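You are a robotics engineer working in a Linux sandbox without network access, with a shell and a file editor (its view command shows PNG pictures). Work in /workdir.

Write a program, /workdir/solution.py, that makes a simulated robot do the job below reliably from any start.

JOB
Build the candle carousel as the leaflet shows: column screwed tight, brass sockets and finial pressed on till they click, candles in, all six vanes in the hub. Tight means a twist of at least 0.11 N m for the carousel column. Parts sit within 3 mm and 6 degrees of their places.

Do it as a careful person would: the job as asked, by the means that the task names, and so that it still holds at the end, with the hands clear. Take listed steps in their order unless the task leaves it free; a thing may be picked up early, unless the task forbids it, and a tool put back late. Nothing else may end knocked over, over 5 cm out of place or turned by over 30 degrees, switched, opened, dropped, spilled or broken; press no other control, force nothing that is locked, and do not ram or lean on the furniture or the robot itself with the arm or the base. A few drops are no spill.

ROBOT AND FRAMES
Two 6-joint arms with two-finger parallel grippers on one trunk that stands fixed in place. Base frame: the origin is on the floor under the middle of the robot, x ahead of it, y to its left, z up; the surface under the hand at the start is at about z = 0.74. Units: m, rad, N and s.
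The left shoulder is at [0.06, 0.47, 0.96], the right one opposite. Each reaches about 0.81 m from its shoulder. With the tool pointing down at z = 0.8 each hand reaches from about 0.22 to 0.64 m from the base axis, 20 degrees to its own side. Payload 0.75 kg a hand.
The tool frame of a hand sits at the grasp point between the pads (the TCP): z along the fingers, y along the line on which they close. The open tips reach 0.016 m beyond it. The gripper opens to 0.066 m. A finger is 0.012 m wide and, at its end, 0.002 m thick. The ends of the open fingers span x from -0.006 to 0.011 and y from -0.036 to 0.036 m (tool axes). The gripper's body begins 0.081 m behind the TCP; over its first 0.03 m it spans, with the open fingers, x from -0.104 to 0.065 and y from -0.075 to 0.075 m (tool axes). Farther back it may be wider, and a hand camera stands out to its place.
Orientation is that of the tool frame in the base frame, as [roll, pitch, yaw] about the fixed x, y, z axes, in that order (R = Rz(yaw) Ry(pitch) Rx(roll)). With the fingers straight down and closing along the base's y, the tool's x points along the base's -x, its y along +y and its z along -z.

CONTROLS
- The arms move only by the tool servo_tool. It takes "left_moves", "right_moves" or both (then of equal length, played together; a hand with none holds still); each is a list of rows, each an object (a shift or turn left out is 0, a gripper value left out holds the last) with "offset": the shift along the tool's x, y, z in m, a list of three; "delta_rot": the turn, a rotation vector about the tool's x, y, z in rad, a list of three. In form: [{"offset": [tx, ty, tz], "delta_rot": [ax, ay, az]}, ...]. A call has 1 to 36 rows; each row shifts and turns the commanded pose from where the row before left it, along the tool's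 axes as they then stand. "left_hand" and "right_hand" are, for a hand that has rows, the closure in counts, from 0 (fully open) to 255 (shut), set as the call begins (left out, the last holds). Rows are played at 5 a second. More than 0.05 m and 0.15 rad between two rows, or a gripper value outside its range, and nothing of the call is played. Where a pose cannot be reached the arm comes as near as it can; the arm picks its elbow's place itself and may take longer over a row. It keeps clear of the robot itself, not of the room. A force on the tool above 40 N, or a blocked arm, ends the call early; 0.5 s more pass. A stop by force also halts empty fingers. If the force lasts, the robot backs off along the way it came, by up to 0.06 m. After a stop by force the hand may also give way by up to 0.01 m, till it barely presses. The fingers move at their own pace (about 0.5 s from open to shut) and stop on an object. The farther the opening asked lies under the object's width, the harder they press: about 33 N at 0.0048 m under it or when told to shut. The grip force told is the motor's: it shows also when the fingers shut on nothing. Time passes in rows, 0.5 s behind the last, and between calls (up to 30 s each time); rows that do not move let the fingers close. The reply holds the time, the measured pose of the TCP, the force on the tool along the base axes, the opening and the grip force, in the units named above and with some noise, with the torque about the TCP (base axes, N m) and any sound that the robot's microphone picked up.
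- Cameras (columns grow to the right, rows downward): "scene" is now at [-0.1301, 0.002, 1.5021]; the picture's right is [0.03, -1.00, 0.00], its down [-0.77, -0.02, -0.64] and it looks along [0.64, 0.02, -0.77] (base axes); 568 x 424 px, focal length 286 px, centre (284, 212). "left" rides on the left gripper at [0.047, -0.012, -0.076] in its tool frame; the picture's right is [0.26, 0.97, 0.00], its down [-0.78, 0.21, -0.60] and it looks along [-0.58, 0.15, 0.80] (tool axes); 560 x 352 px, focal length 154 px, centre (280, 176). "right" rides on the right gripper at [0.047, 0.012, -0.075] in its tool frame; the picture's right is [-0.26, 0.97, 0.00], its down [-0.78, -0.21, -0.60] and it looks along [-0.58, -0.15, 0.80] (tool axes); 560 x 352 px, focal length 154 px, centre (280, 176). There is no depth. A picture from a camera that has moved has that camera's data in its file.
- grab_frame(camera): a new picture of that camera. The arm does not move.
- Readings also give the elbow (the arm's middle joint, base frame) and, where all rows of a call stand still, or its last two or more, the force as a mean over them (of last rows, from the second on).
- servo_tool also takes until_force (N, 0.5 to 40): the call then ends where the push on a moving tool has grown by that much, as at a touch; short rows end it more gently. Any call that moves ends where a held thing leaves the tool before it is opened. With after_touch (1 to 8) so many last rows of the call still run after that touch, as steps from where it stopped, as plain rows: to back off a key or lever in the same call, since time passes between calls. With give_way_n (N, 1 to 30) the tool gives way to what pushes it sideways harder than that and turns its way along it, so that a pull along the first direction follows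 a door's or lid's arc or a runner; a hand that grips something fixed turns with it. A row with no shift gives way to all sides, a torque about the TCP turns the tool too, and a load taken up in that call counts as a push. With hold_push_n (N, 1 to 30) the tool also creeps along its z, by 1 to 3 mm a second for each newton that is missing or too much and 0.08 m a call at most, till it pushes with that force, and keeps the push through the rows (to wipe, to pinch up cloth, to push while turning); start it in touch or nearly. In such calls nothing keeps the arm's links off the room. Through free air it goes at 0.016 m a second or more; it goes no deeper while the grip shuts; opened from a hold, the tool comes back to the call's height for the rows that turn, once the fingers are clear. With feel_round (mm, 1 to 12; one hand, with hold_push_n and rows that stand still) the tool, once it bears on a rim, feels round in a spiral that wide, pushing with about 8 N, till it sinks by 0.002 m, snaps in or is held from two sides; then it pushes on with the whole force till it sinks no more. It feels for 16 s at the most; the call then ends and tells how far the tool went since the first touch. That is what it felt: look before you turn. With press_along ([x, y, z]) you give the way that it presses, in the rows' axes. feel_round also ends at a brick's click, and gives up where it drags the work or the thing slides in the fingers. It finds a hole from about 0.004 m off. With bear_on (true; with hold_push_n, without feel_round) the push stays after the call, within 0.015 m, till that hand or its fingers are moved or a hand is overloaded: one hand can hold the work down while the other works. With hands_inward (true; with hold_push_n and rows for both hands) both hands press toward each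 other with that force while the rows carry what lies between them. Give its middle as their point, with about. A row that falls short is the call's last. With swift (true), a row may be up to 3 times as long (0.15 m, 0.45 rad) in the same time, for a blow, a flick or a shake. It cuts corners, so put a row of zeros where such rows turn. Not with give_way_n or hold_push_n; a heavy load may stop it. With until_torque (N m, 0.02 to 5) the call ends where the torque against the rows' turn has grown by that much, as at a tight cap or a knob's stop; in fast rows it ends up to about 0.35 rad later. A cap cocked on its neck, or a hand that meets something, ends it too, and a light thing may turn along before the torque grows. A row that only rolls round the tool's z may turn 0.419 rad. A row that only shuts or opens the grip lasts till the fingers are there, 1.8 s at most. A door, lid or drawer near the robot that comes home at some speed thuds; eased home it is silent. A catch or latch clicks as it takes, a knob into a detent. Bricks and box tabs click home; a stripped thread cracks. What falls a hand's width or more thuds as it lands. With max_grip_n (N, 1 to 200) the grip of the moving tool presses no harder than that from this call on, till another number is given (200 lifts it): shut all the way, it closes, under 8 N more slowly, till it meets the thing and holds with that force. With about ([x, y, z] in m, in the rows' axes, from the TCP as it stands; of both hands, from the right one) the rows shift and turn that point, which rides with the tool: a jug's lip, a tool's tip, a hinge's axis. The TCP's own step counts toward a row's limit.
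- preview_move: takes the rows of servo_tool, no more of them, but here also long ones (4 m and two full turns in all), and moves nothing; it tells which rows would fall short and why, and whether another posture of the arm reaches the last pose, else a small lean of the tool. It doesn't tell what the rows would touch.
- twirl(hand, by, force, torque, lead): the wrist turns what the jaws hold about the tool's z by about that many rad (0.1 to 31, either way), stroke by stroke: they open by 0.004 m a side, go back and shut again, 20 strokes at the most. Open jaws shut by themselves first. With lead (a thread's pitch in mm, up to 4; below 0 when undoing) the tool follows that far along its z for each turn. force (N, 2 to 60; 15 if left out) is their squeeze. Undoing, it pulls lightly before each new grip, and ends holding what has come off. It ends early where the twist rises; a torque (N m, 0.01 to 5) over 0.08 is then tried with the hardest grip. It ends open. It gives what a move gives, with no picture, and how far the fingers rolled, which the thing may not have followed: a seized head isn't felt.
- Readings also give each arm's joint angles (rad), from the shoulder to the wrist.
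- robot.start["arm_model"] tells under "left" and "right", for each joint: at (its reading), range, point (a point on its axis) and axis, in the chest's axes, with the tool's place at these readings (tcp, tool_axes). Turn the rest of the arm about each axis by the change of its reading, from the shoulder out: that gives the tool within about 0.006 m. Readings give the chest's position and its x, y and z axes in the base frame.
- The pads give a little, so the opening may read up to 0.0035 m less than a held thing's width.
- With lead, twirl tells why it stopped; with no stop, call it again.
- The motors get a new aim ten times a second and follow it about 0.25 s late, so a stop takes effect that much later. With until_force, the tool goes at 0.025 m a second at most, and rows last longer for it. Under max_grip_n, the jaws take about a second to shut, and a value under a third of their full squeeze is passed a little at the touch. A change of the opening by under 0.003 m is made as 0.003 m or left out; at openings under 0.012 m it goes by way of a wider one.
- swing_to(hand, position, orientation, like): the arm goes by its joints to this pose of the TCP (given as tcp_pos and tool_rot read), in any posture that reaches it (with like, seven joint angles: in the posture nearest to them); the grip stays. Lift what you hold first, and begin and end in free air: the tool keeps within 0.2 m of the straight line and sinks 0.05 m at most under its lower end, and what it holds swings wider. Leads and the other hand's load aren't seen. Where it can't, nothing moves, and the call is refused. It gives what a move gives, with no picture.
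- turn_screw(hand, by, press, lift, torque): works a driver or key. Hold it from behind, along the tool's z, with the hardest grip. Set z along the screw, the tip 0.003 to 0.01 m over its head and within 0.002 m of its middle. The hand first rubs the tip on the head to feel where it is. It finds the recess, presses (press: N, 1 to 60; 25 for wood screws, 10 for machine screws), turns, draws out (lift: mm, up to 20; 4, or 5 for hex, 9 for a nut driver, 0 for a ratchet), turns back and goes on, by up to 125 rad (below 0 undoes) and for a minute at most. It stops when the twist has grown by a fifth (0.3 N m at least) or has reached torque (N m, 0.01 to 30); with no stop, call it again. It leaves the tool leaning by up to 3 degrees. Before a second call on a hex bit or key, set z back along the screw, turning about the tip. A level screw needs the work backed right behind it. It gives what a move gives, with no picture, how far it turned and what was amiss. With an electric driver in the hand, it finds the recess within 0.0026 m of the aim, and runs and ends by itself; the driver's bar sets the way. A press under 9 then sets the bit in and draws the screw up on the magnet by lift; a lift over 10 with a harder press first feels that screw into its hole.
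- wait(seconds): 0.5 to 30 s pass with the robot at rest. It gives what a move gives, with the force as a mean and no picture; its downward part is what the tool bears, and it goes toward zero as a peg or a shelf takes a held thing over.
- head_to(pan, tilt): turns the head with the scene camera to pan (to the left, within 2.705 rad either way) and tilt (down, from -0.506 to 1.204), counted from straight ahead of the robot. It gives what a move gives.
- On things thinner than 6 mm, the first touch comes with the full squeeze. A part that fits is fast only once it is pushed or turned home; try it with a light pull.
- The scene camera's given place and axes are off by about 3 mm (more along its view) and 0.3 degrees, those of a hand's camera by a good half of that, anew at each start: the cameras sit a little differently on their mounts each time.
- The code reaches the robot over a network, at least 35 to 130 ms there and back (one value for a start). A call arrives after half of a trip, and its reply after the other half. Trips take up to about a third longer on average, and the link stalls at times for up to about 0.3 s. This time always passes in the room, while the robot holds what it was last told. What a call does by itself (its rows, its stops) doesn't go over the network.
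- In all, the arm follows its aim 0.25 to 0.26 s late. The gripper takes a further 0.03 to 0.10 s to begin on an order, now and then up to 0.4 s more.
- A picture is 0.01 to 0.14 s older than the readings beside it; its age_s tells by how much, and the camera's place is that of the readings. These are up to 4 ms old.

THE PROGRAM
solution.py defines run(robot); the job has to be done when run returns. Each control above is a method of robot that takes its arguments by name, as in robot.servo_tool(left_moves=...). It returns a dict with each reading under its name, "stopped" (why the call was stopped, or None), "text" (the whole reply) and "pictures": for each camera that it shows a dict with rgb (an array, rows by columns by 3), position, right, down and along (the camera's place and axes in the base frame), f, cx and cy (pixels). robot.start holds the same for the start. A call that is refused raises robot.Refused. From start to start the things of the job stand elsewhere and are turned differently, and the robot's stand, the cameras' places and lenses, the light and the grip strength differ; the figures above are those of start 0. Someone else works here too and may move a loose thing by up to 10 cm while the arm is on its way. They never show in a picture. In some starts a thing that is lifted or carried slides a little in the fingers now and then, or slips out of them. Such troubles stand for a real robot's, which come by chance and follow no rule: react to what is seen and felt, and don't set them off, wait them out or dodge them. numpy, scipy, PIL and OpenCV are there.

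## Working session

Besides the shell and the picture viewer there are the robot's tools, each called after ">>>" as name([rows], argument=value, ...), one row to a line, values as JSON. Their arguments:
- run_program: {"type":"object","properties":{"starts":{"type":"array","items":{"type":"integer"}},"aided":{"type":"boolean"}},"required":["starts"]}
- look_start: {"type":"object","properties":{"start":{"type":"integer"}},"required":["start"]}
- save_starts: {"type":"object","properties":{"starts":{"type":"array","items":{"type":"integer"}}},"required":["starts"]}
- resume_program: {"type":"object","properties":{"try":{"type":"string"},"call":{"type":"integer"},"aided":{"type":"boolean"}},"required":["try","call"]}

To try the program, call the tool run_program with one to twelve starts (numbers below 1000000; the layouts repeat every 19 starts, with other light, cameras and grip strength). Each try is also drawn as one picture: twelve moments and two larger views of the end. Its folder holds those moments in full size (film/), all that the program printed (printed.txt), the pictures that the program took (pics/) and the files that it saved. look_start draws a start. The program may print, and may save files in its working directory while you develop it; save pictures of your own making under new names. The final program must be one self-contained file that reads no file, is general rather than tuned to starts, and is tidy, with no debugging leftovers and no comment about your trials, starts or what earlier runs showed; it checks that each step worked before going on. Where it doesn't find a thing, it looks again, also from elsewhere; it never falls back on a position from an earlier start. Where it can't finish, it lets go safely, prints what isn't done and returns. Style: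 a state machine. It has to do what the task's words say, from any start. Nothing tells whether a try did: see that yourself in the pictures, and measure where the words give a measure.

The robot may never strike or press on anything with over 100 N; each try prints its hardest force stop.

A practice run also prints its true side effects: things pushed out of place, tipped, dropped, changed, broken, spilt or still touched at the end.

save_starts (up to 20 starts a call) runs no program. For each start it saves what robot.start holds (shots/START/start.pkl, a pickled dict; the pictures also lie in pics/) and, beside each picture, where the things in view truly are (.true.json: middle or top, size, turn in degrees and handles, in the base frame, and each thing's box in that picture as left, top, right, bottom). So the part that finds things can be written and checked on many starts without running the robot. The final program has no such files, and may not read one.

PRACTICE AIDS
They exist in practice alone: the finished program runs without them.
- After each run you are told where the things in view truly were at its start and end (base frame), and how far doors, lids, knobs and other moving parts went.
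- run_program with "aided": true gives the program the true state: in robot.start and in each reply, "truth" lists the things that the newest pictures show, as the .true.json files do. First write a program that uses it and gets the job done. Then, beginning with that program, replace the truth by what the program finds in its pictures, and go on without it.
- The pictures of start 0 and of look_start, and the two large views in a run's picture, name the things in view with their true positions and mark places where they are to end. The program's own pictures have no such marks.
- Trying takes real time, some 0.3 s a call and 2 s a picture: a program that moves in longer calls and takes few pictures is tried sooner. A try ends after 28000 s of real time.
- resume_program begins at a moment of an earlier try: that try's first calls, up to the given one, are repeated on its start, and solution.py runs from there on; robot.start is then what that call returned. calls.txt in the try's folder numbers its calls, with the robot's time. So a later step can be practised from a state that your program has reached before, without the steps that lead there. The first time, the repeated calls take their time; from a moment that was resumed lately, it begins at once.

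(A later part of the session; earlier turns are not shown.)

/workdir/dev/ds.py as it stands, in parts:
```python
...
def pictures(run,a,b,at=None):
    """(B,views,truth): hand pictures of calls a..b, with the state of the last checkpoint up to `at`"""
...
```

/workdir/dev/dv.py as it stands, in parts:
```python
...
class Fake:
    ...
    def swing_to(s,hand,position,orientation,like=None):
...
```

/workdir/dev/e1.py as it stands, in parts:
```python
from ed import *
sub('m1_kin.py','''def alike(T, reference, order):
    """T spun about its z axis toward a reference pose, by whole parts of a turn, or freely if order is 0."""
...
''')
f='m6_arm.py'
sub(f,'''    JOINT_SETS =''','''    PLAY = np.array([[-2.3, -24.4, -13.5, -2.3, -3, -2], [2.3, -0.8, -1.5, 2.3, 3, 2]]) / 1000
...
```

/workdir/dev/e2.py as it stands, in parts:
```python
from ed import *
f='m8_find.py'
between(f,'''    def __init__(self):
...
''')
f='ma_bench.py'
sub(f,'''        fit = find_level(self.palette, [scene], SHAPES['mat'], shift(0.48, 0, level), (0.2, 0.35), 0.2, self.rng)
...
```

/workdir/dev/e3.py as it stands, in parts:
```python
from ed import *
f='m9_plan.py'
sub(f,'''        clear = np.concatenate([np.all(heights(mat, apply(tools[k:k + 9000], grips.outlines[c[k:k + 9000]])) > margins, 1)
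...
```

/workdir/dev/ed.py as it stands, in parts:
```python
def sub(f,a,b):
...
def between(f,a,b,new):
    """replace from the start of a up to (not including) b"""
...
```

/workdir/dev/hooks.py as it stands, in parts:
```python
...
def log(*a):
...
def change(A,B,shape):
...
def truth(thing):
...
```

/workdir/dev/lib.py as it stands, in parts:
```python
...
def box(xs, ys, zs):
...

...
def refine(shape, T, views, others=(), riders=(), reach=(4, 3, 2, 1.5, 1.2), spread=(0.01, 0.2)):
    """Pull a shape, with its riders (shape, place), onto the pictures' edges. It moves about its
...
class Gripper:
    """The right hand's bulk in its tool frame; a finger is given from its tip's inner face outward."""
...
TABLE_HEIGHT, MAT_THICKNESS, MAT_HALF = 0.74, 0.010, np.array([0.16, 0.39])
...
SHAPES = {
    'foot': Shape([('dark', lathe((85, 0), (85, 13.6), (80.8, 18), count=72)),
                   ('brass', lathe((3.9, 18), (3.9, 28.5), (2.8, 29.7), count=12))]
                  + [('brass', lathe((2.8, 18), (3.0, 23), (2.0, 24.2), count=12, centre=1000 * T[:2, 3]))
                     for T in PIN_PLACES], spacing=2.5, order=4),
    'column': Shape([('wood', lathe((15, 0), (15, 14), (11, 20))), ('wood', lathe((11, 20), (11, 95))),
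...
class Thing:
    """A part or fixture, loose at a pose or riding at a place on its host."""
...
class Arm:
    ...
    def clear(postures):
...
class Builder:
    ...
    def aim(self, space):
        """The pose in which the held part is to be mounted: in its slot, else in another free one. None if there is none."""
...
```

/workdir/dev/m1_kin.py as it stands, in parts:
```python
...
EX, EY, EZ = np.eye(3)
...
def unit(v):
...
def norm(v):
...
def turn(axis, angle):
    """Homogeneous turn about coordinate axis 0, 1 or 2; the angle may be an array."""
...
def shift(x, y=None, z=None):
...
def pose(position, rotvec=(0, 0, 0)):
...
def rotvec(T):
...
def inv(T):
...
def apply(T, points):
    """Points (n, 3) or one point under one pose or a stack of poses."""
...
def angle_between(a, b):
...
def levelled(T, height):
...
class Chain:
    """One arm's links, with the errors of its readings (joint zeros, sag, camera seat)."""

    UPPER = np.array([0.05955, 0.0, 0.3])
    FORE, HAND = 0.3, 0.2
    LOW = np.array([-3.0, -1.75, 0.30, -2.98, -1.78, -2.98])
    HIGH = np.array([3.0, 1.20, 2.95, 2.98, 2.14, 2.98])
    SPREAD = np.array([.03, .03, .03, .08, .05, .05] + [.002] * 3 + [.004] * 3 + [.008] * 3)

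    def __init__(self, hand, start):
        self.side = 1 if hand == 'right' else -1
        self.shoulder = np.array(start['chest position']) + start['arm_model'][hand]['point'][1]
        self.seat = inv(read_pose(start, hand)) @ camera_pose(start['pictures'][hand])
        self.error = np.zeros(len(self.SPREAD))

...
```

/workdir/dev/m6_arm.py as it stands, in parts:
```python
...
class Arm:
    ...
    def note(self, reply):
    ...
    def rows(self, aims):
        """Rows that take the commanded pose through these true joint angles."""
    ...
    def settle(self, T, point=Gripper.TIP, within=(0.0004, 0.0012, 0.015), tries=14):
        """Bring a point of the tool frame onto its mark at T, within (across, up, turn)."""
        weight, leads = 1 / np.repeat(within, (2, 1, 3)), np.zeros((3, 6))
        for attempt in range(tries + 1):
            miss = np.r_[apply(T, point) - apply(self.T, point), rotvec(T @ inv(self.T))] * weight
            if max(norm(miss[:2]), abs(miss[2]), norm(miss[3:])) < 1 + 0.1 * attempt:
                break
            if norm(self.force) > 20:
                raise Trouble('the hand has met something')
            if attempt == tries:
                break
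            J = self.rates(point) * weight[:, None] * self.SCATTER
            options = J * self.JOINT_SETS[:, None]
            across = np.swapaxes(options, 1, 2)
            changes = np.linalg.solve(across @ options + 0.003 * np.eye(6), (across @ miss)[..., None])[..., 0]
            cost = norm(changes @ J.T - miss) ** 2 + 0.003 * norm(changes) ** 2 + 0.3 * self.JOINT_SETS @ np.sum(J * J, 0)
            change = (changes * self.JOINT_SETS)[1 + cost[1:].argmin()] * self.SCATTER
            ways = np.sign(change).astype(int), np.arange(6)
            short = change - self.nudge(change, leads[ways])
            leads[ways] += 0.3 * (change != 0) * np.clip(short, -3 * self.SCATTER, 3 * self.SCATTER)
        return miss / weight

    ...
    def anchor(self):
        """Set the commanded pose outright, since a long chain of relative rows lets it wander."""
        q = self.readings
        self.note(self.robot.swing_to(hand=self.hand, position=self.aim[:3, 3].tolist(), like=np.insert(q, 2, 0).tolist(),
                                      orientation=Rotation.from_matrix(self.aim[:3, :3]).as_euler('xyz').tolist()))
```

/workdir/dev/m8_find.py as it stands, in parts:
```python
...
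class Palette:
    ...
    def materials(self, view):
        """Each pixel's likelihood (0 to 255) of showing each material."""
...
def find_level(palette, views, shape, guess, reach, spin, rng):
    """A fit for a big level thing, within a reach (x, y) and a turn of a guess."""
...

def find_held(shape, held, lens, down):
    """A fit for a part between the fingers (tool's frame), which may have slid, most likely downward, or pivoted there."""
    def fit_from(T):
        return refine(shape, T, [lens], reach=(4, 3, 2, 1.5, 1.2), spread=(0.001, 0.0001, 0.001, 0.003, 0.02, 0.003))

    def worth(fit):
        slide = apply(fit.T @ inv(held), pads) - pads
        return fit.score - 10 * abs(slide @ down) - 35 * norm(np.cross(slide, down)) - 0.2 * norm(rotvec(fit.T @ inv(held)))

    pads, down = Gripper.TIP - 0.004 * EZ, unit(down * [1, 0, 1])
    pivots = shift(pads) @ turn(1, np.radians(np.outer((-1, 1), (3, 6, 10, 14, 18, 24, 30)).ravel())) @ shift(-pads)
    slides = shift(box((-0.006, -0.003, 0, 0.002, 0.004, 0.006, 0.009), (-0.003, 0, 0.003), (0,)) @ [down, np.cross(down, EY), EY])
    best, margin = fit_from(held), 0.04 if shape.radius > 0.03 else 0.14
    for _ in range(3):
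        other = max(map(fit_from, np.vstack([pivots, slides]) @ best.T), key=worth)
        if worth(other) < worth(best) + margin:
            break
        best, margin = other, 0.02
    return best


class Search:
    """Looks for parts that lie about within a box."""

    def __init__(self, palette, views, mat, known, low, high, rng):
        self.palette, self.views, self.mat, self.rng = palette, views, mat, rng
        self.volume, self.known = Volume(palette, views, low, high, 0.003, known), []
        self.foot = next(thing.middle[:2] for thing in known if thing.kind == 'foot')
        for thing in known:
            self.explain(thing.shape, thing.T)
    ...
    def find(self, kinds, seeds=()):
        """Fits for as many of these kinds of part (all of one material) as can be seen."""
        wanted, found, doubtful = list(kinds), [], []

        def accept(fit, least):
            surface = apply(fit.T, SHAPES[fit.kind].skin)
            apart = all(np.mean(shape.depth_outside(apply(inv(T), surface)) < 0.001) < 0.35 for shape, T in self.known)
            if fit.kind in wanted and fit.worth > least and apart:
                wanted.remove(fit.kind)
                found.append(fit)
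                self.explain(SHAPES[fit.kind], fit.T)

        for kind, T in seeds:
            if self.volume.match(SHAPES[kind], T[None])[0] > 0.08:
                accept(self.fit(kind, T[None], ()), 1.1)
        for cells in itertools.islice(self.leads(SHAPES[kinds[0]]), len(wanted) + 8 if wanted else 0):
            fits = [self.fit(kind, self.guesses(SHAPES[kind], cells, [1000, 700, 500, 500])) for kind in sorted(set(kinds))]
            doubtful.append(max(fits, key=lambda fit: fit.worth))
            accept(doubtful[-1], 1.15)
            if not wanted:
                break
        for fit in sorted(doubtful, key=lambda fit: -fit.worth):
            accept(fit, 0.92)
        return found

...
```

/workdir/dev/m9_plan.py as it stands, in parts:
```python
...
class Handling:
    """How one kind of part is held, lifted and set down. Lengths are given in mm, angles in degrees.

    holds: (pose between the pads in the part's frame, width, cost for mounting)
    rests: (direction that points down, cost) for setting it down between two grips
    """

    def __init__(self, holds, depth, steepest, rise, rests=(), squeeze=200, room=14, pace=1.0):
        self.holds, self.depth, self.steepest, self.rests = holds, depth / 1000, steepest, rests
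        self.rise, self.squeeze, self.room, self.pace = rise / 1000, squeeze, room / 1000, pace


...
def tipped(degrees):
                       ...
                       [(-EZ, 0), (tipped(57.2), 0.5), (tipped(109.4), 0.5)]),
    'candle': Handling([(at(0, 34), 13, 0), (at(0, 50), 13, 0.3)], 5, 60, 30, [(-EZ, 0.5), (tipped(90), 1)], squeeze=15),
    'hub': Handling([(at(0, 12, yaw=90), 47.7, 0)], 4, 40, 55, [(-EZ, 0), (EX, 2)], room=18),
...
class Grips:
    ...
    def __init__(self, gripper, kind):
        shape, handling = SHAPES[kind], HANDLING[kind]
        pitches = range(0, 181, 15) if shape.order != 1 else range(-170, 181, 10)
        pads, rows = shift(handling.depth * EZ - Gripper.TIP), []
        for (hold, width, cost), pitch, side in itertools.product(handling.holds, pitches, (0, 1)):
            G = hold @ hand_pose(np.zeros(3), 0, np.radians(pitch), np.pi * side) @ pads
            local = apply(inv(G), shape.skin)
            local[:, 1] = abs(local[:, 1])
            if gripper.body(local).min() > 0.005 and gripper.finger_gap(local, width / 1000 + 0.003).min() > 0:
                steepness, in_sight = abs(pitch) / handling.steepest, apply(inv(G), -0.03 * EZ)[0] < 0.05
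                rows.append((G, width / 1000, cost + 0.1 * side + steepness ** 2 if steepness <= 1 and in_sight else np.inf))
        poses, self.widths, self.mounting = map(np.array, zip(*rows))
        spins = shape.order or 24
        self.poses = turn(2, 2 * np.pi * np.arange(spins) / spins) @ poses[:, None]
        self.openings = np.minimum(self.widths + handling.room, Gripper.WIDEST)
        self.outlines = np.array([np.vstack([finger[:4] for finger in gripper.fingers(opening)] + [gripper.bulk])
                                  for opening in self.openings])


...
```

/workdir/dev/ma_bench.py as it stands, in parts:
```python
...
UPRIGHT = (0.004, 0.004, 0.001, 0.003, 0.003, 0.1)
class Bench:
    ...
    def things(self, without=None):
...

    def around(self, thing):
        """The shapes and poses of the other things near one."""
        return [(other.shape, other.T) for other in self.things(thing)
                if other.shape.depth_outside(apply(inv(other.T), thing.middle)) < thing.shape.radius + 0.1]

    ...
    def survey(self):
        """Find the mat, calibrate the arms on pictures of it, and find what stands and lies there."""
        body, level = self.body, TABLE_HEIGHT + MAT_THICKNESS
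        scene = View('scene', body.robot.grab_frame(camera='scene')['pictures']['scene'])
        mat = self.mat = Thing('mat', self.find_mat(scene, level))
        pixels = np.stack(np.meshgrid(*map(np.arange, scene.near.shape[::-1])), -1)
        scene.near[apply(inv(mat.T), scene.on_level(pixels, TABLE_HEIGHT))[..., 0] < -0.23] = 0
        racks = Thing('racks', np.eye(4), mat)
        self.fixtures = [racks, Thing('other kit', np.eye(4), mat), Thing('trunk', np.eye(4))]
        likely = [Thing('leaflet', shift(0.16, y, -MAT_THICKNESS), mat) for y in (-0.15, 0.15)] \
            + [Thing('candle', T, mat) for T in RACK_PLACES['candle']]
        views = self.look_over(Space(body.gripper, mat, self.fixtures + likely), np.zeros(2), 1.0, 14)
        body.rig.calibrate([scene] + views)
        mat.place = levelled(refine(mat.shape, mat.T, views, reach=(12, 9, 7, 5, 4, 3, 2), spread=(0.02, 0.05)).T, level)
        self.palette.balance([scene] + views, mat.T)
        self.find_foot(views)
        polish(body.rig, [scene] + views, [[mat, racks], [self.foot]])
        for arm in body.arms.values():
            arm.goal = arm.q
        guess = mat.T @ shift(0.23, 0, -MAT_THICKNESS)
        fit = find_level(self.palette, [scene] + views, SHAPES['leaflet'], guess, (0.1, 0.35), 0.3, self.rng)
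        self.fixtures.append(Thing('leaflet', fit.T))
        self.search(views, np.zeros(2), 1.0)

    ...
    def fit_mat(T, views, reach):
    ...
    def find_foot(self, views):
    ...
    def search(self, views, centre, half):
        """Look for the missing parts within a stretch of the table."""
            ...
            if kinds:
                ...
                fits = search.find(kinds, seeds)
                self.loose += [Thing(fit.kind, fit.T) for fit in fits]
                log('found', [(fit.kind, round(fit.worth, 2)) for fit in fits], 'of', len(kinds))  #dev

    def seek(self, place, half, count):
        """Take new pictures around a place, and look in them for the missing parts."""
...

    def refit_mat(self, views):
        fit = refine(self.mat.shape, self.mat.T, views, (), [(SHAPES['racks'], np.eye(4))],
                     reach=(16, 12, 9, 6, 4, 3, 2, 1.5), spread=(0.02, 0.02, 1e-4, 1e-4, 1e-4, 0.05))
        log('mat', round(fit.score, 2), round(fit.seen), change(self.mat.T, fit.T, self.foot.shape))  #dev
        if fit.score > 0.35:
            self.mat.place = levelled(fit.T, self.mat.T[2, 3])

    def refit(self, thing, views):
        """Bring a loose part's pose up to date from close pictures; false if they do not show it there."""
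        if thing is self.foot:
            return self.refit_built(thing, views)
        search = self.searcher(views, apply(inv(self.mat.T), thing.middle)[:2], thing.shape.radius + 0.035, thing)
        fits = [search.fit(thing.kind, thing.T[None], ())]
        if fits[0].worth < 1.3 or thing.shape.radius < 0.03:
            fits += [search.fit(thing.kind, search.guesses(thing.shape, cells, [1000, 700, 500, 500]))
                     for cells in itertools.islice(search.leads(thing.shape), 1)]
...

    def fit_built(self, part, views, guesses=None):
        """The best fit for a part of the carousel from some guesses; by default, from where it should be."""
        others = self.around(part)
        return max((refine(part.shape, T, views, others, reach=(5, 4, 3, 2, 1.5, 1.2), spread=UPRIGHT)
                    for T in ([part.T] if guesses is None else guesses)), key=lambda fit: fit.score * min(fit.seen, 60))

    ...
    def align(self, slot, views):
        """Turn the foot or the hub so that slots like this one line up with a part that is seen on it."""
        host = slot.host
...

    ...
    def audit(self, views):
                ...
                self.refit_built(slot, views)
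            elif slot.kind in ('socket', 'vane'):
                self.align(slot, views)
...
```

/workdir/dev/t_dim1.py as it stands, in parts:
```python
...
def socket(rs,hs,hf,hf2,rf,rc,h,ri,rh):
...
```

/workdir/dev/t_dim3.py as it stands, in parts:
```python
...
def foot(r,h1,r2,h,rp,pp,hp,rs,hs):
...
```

>>> run_program(starts=[21])

```text
start 21: the program ran to its end; ended at 83 s after 48 calls; force stops 0; side effects: none; picture: runs/043_start21/film.png
truly, at the start (base frame, m): carousel foot middle [0.503, 0.044, 0.766], turned -90.0 degrees; chime candle middle [0.342, -0.285, 0.79], turned -90.0 degrees; chime candle middle [0.412, -0.285, 0.79], turned -90.0 degrees; chime candle middle [0.482, -0.285, 0.79], turned -90.0 degrees; chime candle middle [0.552, -0.286, 0.79], turned -90.0 degrees; fan hub middle [0.327, -0.056, 0.761], turned -5.0 degrees; fan vane middle [0.441, 0.498, 0.746], turned -10.0 degrees; fan vane middle [0.364, 0.29, 0.764], turned 0.0 degrees; fan vane middle [0.303, 0.138, 0.753], turned -37.0 degrees; fan vane middle [0.337, 0.418, 0.753], turned -154.0 degrees; fan vane middle [0.519, 0.289, 0.764], turned 0.0 degrees; fan vane middle [0.519, 0.214, 0.764], turned 0.0 degrees; carousel column middle [0.592, -0.082, 0.764], turned 150.0 degrees; candle socket middle [0.656, -0.231, 0.753], turned -114.0 degrees; candle socket middle [0.293, -0.129, 0.763], turned 177.0 degrees; candle socket middle [0.328, -0.184, 0.763], turned -109.0 degrees
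truly, at the end (base frame, m): carousel foot middle [0.503, 0.044, 0.766], turned -90.0 degrees; chime candle middle [0.342, -0.285, 0.79], turned -90.0 degrees; chime candle middle [0.412, -0.285, 0.79], turned -90.0 degrees; chime candle middle [0.482, -0.285, 0.79], turned -90.0 degrees; chime candle middle [0.552, -0.286, 0.79], turned -90.0 degrees; fan hub middle [0.327, -0.056, 0.761], turned -5.0 degrees; fan vane middle [0.441, 0.498, 0.746], turned -10.0 degrees; fan vane middle [0.364, 0.29, 0.764], turned 0.0 degrees; fan vane middle [0.303, 0.138, 0.753], turned -37.0 degrees; fan vane middle [0.337, 0.418, 0.753], turned -154.0 degrees; fan vane middle [0.519, 0.289, 0.764], turned 0.0 degrees; fan vane middle [0.519, 0.214, 0.764], turned 0.0 degrees; carousel column middle [0.592, -0.082, 0.764], turned 150.0 degrees; candle socket middle [0.656, -0.231, 0.753], turned -114.0 degrees; candle socket middle [0.293, -0.129, 0.763], turned 177.0 degrees; candle socket middle [0.328, -0.184, 0.763], turned -109.0 degrees
[ 0.2 -0.1  1.5  0.   1.3  2.8] [ 4.  2.  1. -1.  1.  1.] [-2. -0.  1.  2. -0.  0.] 0.8
[ 0.2  -0.1   1.5   0.    1.3   2.95] [ 1.  2.  2. -0.  1.  3.] [0. 0. 0. 0. 0. 0.] 0.7
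[ 0.2 -0.1  1.5  0.   1.3  3. ] [ 0.  4. -0. -0.  3. -1.] [0. 0. 0. 0. 0. 0.] 0.8
[ 0.2  -0.1   1.5   0.    1.3   3.02] [-0.  3. -0.  1.  2. -4.] [0. 0. 0. 0. 0. 0.] 0.8
[ 0.2  -0.1   1.5   0.    1.3  -2.95] [-1.  2.  5. -1.  0.  4.] [ 1.  0. -0. -3.  0.  2.] 0.8
[ 0.2  -0.1   1.5   0.    1.3  -3.02] [-4.  2.  5.  4.  0. -2.] [0. 0. 0. 0. 0. 0.] 0.7
[ 0.2 -0.1  1.5  0.   2.1  0. ] [-0. -0.  7. -2. -4.  0.] [-0.  0. -0.  0.  0.  1.] 0.8
[ 0.2  -0.1   1.5   0.    2.18  0.  ] [ 0. -1.  7. -3. -6.  0.] [0. 0. 0. 0. 0. 0.] 0.8
[ 0.2  -0.1   1.5   0.    0.22  0.  ] [ -1.  -1.   4.  17.  11. -15.] [-0. -1.  2. -3. -4.  5.] 0.7
[ 0.2  -0.1   1.5   0.    0.12  0.  ] [  1.  -1.   4. -30.   6.  30.] [ -2.   0.   0.  21.   0. -20.] 0.8
[ 0.2 -0.1  1.5  2.9  1.3  0. ] [-0. -1.  5. -4.  0. -4.] [-0.  1. -1. -0.  1.  4.] 0.8
[ 0.2  -0.1   0.42  0.    1.3   0.  ] [  0. -18.  17.  -6.  -2.  -1.] [ -3.   0. -12.   5.   1.   0.] 0.8
[ 0.2 -0.1  0.3  0.   1.3  0. ] [  7.  -0. -61. -14.  34.   4.] [0. 0. 0. 0. 0. 0.] 0.9
[ 0.2  -0.1   0.26  0.    1.3   0.  ] Trouble('a pose is out of reach')
[ 0.2 -0.1  1.5  0.   1.3  0. ] [ -1. -14. -15.  -4.   2.   2.] [ 1.  1.  9. -0.  1.  0.] 0.8
[ 0.2  -0.7   2.5   0.    0.55  0.  ] [-13. -11.  -4.  25.  16. -29.] [ 1. -0.  0. -6. -2.  6.] 0.8
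[ 0.2  -0.7   2.65  0.    0.55  0.  ] [-11. -21.  -2.  12.   9. -18.] [ 2. -0.  0. -5. -3.  6.] 0.8
[ 0.2  -0.7   2.8   0.    0.55  0.  ] [ -5. -17.   0.  -1.  -3.  -4.] [ 2.  0. -0. -4.  0.  6.] 0.7
[ 0.2  -0.7   2.9   0.    0.55  0.  ] [  2. -15. -11.  -8.   6.  13.] [ 4. -2.  8. -0.  1.  1.] 0.8
[ 0.2  -0.7   2.5   0.    0.55 -2.8 ] [ -1. -22.   0.  -6.  -0.   4.] [0. 0. 0. 0. 0. 0.] 0.8
[ 0.2  -0.7   2.65  0.    0.55 -2.8 ] [-17. -24.   0.  15.   9. -29.] [ 11.  -0.   0. -14.  -1.  24.] 0.7
[ 0.2  -0.7   2.8   0.    0.55 -2.8 ] [-13. -19.  -6.  15.  -3. -25.] [-1.  0.  1.  2.  1. -3.] 0.8
REFUSED 47 swing_to it found no way there; nothing moved
[ 0.2  -0.7   2.9   0.    0.55 -2.8 ] Refused('it found no way there; nothing moved')
```

```bash
cd /workdir/dev; cat > e4.py <<'EOF'
from ed import *
sub('m1_kin.py','1.20, 2.95, 2.98','1.20, 2.74, 2.98')
f='m6_arm.py'
between(f,'''        q = self.readings
        self.note(self.robot.swing_to''',None,'''        with contextlib.suppress(self.robot.Refused):
            self.note(self.robot.swing_to(hand=self.hand, position=self.aim[:3, 3].tolist(),
                                          orientation=Rotation.from_matrix(self.aim[:3, :3]).as_euler('xyz').tolist(),
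                                          like=np.insert(self.readings, 2, 0).tolist()))
''')
sub(f,'''            if attempt == tries:
                break
''','''            if attempt == tries:
                break
            if attempt % 5 == 4:
                self.anchor()
''')
f='m8_find.py'
between(f,'''def find_held(''','''class Search:''','''def find_held(shape, held, lens, down):
    """A fit for a part between the fingers (tool's frame), which may have slid, most likely downward, or pivoted there.
    The highlights on brass can look like a pivot, so those light parts are taken to slide only."""
    def fit_from(T):
        spread = (0.0005, 0.0001, 0.0005, 0.003, 0.003, 0.003) if shiny else (0.001, 0.0001, 0.001, 0.003, 0.02, 0.003)
        return refine(shape, T, [lens], reach=(4, 3, 2, 1.5, 1.2), spread=spread)

    def worth(fit):
        slide = apply(fit.T @ inv(held), pads) - pads
        return fit.score - 10 * abs(slide @ down) - 35 * norm(np.cross(slide, down)) - 0.2 * norm(rotvec(fit.T @ inv(held)))

    shiny, pads, down = shape.materials[0] == 'brass', Gripper.TIP - 0.004 * EZ, unit(down * [1, 0, 1])
    pivots = shift(pads) @ turn(1, np.radians(np.outer((-1, 1), (3, 6, 10, 14, 18, 24, 30)).ravel())) @ shift(-pads)
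    slides = shift(box((-0.006, -0.003, 0, 0.002, 0.004, 0.006, 0.009), (-0.003, 0, 0.003), (0,)) @ [down, np.cross(down, EY), EY])
    best, margin = fit_from(held), 0.04 if shape.radius > 0.03 else 0.14
    for _ in range(3):
        other = max(map(fit_from, (slides if shiny else np.vstack([pivots, slides])) @ best.T), key=worth)
        if worth(other) < worth(best) + margin:
            break
        best, margin = other, 0.02
    return best


def credible(shape):
    """The worth from which a fit counts as a part. Big shapes are less often matched by chance."""
    return 0.78 if shape.radius > 0.045 else 0.9


''')
sub(f,'accept(fit, 0.92)','accept(fit, credible(SHAPES[fit.kind]) + 0.02)')
f='m9_plan.py'
sub(f,'''    rests: (direction that points down, cost) for setting it down between two grips
''','''    rests: (direction that points down, cost) for setting it down between two grips
    steepest, dread: the most that the hand may lean for mounting, and the cost of that lean
''')
sub(f,'''room=14, pace=1.0):
        self.holds, self.depth, self.steepest, self.rests = holds, depth / 1000, steepest, rests''','''room=14, pace=1.0, dread=1.0):
        self.holds, self.depth, self.steepest, self.dread, self.rests = holds, depth / 1000, steepest, dread, rests''')
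sub(f,'''5, 60, 30, [(-EZ, 0.5), (tipped(90), 1)], squeeze=15),''','''5, 30, 30, [(-EZ, 0.5), (tipped(90), 1)],
                       squeeze=15, dread=16),''')
sub(f,'''rows.append((G, width / 1000, cost + 0.1 * side + steepness ** 2 if steepness <= 1 and in_sight else np.inf))''','''mounting = cost + 0.1 * side + handling.dread * steepness ** 2
                rows.append((G, width / 1000, mounting if steepness <= 1 and in_sight else np.inf))''')
f='ma_bench.py'
sub(f,'''    def around(self, thing):
        """The shapes and poses of the other things near one."""
        return [(other.shape, other.T) for other in self.things(thing)
                if other.shape''','''    def around(self, thing, riders=()):
        """The shapes and poses of the other things near one."""
        return [(other.shape, other.T) for other in self.things(thing) if other not in riders
                and other.shape''')
sub(f,'''                self.loose += [Thing(fit.kind, fit.T) for fit in fits]
''','''                for fit in fits:
                    self.enter(Thing(fit.kind, fit.T))
''')
sub(f,'''    def seek(self, place''','''    def enter(self, thing):
        """List a part that has been found: as built if it stands in a slot, else as loose."""
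        slot = next((slot for slot in self.parts if slot.kind == thing.kind and norm(slot.middle - thing.middle) < 0.007
                     and angle_between(slot.T[:3, 2], thing.T[:3, 2]) < 0.3), None)
        if slot is None:
            self.loose.append(thing)
        while slot and slot not in self.built:
            self.built.append(slot)
            slot = slot.host

    def seek(self, place''')
between(f,'''    def refit_mat(self''','''    def refit(self''','''    def refit_mat(self, views):
        """Follow the mat, with all that lies on it, if it has been shifted."""
        fit = self.fit_mat(self.mat.T, views, (16, 12, 9, 6, 4, 3, 2, 1.5))
        if fit.score < 0.45:
            far = find_level(self.palette, views, self.mat.shape, self.mat.T, (0.08, 0.08), 0.15, self.rng)
            fit = max(fit, self.fit_mat(far.T, views, (9, 6, 4, 3, 2, 1.5)), key=lambda other: other.score + 0.04 * (other is fit))
        log('mat', round(fit.score, 2), round(fit.seen), change(self.mat.T, fit.T, self.foot.shape))  #dev
        T = levelled(fit.T, self.mat.T[2, 3])
        if fit.score > 0.33 and norm(apply(T, self.mat.shape.corners) - apply(self.mat.T, self.mat.shape.corners)).max() > 0.004:
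            for thing in self.loose + [self.foot]:
                if np.all(abs(apply(inv(self.mat.T), thing.middle)[:2]) < MAT_HALF):
                    thing.place = T @ inv(self.mat.T) @ thing.T
            self.mat.place = T

''')
sub(f,'''        others = self.around(part)
        return max((refine(part.shape, T, views, others, reach=(5, 4, 3, 2, 1.5, 1.2), spread=UPRIGHT)''','''        sockets = [other for other in self.built if other.host is part and other.kind == 'socket']
        others, riders = self.around(part, sockets), [(socket.shape, socket.place) for socket in sockets]
        return max((refine(part.shape, T, views, others, riders, (5, 4, 3, 2, 1.5, 1.2), UPRIGHT)''')
sub(f,'''        """Turn the foot or the hub so that slots like this one line up with a part that is seen on it."""''','''        """Turn the hub so that slots like this one line up with a vane that is seen on it."""''')
sub(f,'''        self.find_foot(views)
        self.begun |=''','''        before = self.foot.T
        self.find_foot(views)
        fit = self.fit_built(self.foot, views, [before, *self.foot.T @ turn(2, np.linspace(-0.27, 0.27, 7))])
        self.foot.place = levelled(fit.T, self.mat.T[2, 3])
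        log('built', 'foot', round(fit.score, 2), round(fit.seen), change(before, fit.T, self.foot.shape), truth(self.foot))  #dev
        self.begun |=''')
sub(f,'''            elif slot.kind in ('socket', 'vane'):''','''            elif slot.kind == 'vane':''')
EOF
python3 e4.py; ./mk.sh; cat > t_audit.py <<'EOF'
from ds import *
L=[]; lib.log=lambda *a:L.append(a)
for run in sys.argv[1:]:
  ns=sorted({int(l.split()[0]) for l in open(f'/workdir/runs/{run}/log.txt') if l.split()[1:2]==['mat']}&{int(l.split()[0]) for l in open(f'/workdir/runs/{run}/log.txt') if l.split()[1:2]==['audit']})
  for n in ns[:6]:
    B,views,tr=pictures(run,n-11,n,n-1); be=B.bench
    for p in be.parts: p.place=pose(p.place[:3,3],rotvec(p.place))
    if run.endswith('34') and n>1740: continue
    L.clear(); t0=time.time(); be.audit(views)
    out=f'{run[-2:]} {n} {time.time()-t0:.0f}s '+' '.join(f"{a[0]}:{a[1] if a[0]=='mat' else a[2]}{a[3].split(' r')[0] if a[0]=='mat' else ''}" for a in L if a[0] in('mat','align','built'))
    for h in be.built:
        t=[t for t in tr if h.kind in t['name']]; o=h.shape.order
        if o>1 and t: out+=f" {h.kind} err {(deg(np.arctan2(h.T[1,0],h.T[0,0]))-t[-1]['yaw']+180/o)%(360/o)-180/o:.0f}"
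    out+=' | '+' '.join(f"{a[1][:2].upper() if a[2] else a[1][:2]}{a[3]*100:.0f}" for a in L if a[0]=='audit')
    for p in be.parts[1:]:
        there=any(p.kind in t['name'].split()[-1] and norm(np.array(t['centre'])-p.middle)<.014 for t in tr)
        if there and p not in be.built or not there and p in be.built and p.kind not in('socket','finial'): out+=f' WRONG {p.kind} true={there}'
    print(out,flush=True)
EOF
(python3 t_audit.py 038_start19 038_start21 038_start27 038_start32 > /tmp/o1.txt 2>&1 &  python3 t_audit.py 038_start24 038_start29 038_start34 > /tmp/o2.txt 2>&1; wait); cat /tmp/o1.txt /tmp/o2.txt
```

```text
19 406 3s mat:0.44d[ 0.4  0.4 -0.1] built:0.68 foot err -0 | so13 so11 so10 so11 CO53
19 1294 7s mat:0.55d[-0.2 -0.2  0. ] built:0.68 foot err -0 | CA76 CA69 ca13 CA77 SO72 CO59
19 1878 11s mat:0.55d[-0.3  0.1 -0. ] built:0.51 built:0.54 align:0.7 foot err -0 hub err -0 | FI54 VA63 VA69 VA70 VA61 VA64 VA67 CA68 CA66 CA72 CA74
21 316 2s mat:0.49d[-0.1  0.3 -0. ] built:0.65 foot err -0 | so12 so11 so6 so10 CO49
21 1427 10s mat:0.51d[0.2 0.  0. ] built:0.51 built:0.61 align:0.6 foot err 0 hub err -0 | va8 VA60 VA60 VA53 va7 va10 CA74 CA68 CA66 CA71
21 1471 11s mat:0.53d[0.1 0.2 0. ] built:0.49 built:0.6 align:0.61 foot err 0 hub err 1 | va9 VA56 VA61 VA59 va11 va11 CA65 CA64 CA66 CA64
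21 1489 11s mat:0.53d[-0.1 -0.4  0. ] built:0.54 built:0.61 align:0.59 foot err -0 hub err 0 | va8 VA58 VA57 VA60 va14 va12 CA65 CA67 CA72 CA73
21 1507 11s mat:0.55d[0.  0.3 0. ] built:0.56 built:0.59 align:0.61 foot err -0 hub err 1 | va10 VA59 VA61 VA60 va12 va9 CA72 CA71 CA74 CA67
21 1551 11s mat:0.52d[ 0.1 -0.5 -0. ] built:0.47 built:0.6 align:0.62 foot err 0 hub err 0 | va7 VA58 VA61 VA63 va10 va13 CA70 CA63 CA69 CA70
27 84 2s mat:0.55d[-0.3  0.2 -0. ] built:0.74 foot err 0 | co9
27 344 2s mat:0.57d[0.2 0.3 0. ] built:0.75 foot err 0 | so14 so11 so12 so16 CO64
27 1304 7s mat:0.49d[-0.  -0.6  0.1] built:0.64 foot err 0 | CA70 ca17 ca13 CA62 SO70 SO66 CO47
27 1891 11s mat:0.52d[0.  0.5 0. ] built:0.44 built:0.57 align:0.68 foot err 0 hub err 0 | FI51 VA63 VA70 VA68 VA66 VA64 VA69 CA80 CA72 CA75 CA75
32 379 3s mat:0.37d[ 0.4 -2.2 -0. ] built:0.54 foot err 0 | so9 so9 so9 so9 CO34
32 497 3s mat:0.37d[ 0.4  1.1 -0. ] built:0.57 foot err 0 | so10 so10 so9 so11 CO45
32 529 3s mat:0.39d[-0.2  0.5 -0. ] built:0.54 foot err 0 | so9 so9 so10 so13 CO43
32 927 4s mat:0.35d[ 0.7 -1.3  0. ] built:0.54 foot err 0 | SO59 so8 so9 so19 CO44 WRONG socket true=True
24 341 3s mat:0.45d[-0.1  0.3  0. ] built:0.67 foot err 0 | so15 so12 so13 so15 CO52
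24 676 7s mat:0.5d[ 0.1 -0.  -0. ] built:0.66 foot err 0 | ca24 ca20 CA65 ca17 SO71 SO67 SO71 CO50
24 1719 11s mat:0.47d[-0.1 -0.3 -0. ] built:0.54 built:0.5 align:0.61 foot err 0 hub err 0 | VA54 VA54 VA55 VA62 VA50 va15 CA70 CA68 CA63 CA68
24 1737 14s mat:0.5d[-0.1  0.3 -0. ] built:0.47 built:0.38 align:0.67 foot err 0 hub err 0 | va65 VA60 va60 va68 va53 va12 CA62 CA51 CA44 CA50
24 1773 12s mat:0.54d[ 0.3 -0.4 -0. ] built:0.46 built:0.34 align:0.43 foot err 0 hub err 5 | va43 va26 va19 va20 va11 va10 CA50 CA65 CA67 CA34 WRONG vane true=True
29 331 3s mat:0.51d[-0.1  0.3 -0. ] built:0.78 foot err 0 | so13 so10 so11 so11 CO61
29 647 7s mat:0.48d[ 0.1 -0.2 -0.1] built:0.67 foot err -0 | ca18 ca14 ca14 CA72 SO70 SO66 SO71 CO48
29 1296 11s mat:0.5d[ 34.5 -63.3  -0.1] built:0.56 built:0.62 align:0.68 foot err 0 hub err 0 | VA52 va18 va10 VA68 VA70 VA56 CA84 CA78 CA80 CA79
29 1564 12s mat:0.55d[ 34.4 -63.8  -0.1] built:0.6 built:0.63 align:0.74 foot err 0 hub err -0 | VA61 va16 va10 VA75 VA63 VA72 CA68 CA71 CA76 CA73
29 1583 14s mat:0.59d[ 34.3 -63.5  -0. ] built:0.57 built:0.44 align:0.65 foot err 0 hub err 1 | va63 va17 va12 va63 VA65 va65 CA75 CA75 CA74 CA67
29 1602 14s mat:0.54d[ 34.2 -63.5  -0. ] built:0.48 built:0.44 align:0.66 foot err 0 hub err 0 | va61 va13 va11 va67 VA64 va66 CA72 CA43 CA75 CA54
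34 313 2s mat:0.49d[-0.4  1.2  0. ] built:0.55 foot err 0 | so8 so9 so7 so9 CO48
34 638 7s mat:0.47d[ 0.8 39.7 -0. ] built:0.47 foot err 1 | ca14 ca18 ca11 ca13 SO51 SO53 SO44 SO47 CO39
34 1608 15s mat:0.39d[-0.3 40.3 -0. ] built:0.36 built:0.31 align:0.54 foot err 0 hub err -0 | VA55 VA48 va46 VA52 VA46 VA44 CA58 CA54 CA56 CA61
34 1660 11s mat:0.48d[-0.3 39.   0.1] built:0.56 built:0.55 align:0.74 foot err 0 hub err -0 | fi27 VA74 VA63 VA60 VA53 VA49 VA60 CA72 CA59 CA79 CA67
34 1736 17s mat:0.43d[-0.3 40.  -0. ] built:0.33 built:0.48 align:0.54 foot err 1 hub err -0 | FI40 VA50 VA46 VA55 VA50 VA49 VA50 CA64 CA61 CA56 CA54
```

```bash
cd /workdir; ls dev; wc -l dev/m*.py
```

```text
__pycache__
ba.py
bak
base.py
build.sh
data
dry.sh
ds.py
dv.py
e1.py
e2.py
e3.py
e4.py
e5.py
e6.py
e7.py
ed.py
fc.py
final.py
go.sh
hooks.py
lg.sh
lib.py
m1_kin.py
m2_cal.py
m3_shape.py
m4_world.py
m5_parts.py
m6_arm.py
m7_way.py
m8_find.py
m9_plan.py
ma_bench.py
mb_job.py
mk.sh
mk6.py
mkcal.py
mon.sh
old
old.py
p1.py
p10.py
p2.py
p3.py
p4.py
p5.py
p6.py
p7.py
p8.py
p9.py
pk.py
plot.py
rec.py
rp.py
s1.py
sheet.py
sol.sh
st.py
t1.py
t2.py
t3.py
t4.py
t5.py
t6.py
t_042.py
t_K.py
t_a.py
t_audit.py
t_brush.py
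t_c1.py
t_c2.py
t_c3.py
t_cal.py
t_cal2.py
t_cal3.py
t_cal4.py
t_cal5.py
t_cal6.py
t_col.py
t_col2.py
t_col3.py
t_col4.py
t_col5.py
t_det0.py
t_det1.py
t_dim1.py
t_dim2.py
t_dim3.py
t_dim4.py
t_dim5.py
t_err.py
t_ev.py
t_fing.py
t_fit.py
t_fric.py
t_grip.py
t_hard.py
t_held.py
t_hit.py
t_ik.py
t_lag.py
t_leaf.py
t_lev.py
t_map.py
t_mat.py
t_mount.py
t_ortho.py
t_plan.py
t_route.py
t_scene0.py
t_scene1.py
t_servo.py
t_servo10.py
t_servo11.py
t_servo12.py
t_servo13.py
t_servo2.py
t_servo3.py
t_servo4.py
t_servo5.py
t_servo6.py
t_servo7.py
t_servo8.py
t_servo9.py
t_site.py
t_stat.py
t_steps.py
t_x.py
tr.py
v.py
vv.py
x1.py
   215 dev/m1_kin.py
   179 dev/m2_cal.py
   275 dev/m3_shape.py
    44 dev/m4_world.py
   112 dev/m5_parts.py
   231 dev/m6_arm.py
   156 dev/m7_way.py
   326 dev/m8_find.py
   225 dev/m9_plan.py
   233 dev/ma_bench.py
   534 dev/mb_job.py
    12 dev/mk6.py
     9 dev/mkcal.py
  2551 total
```

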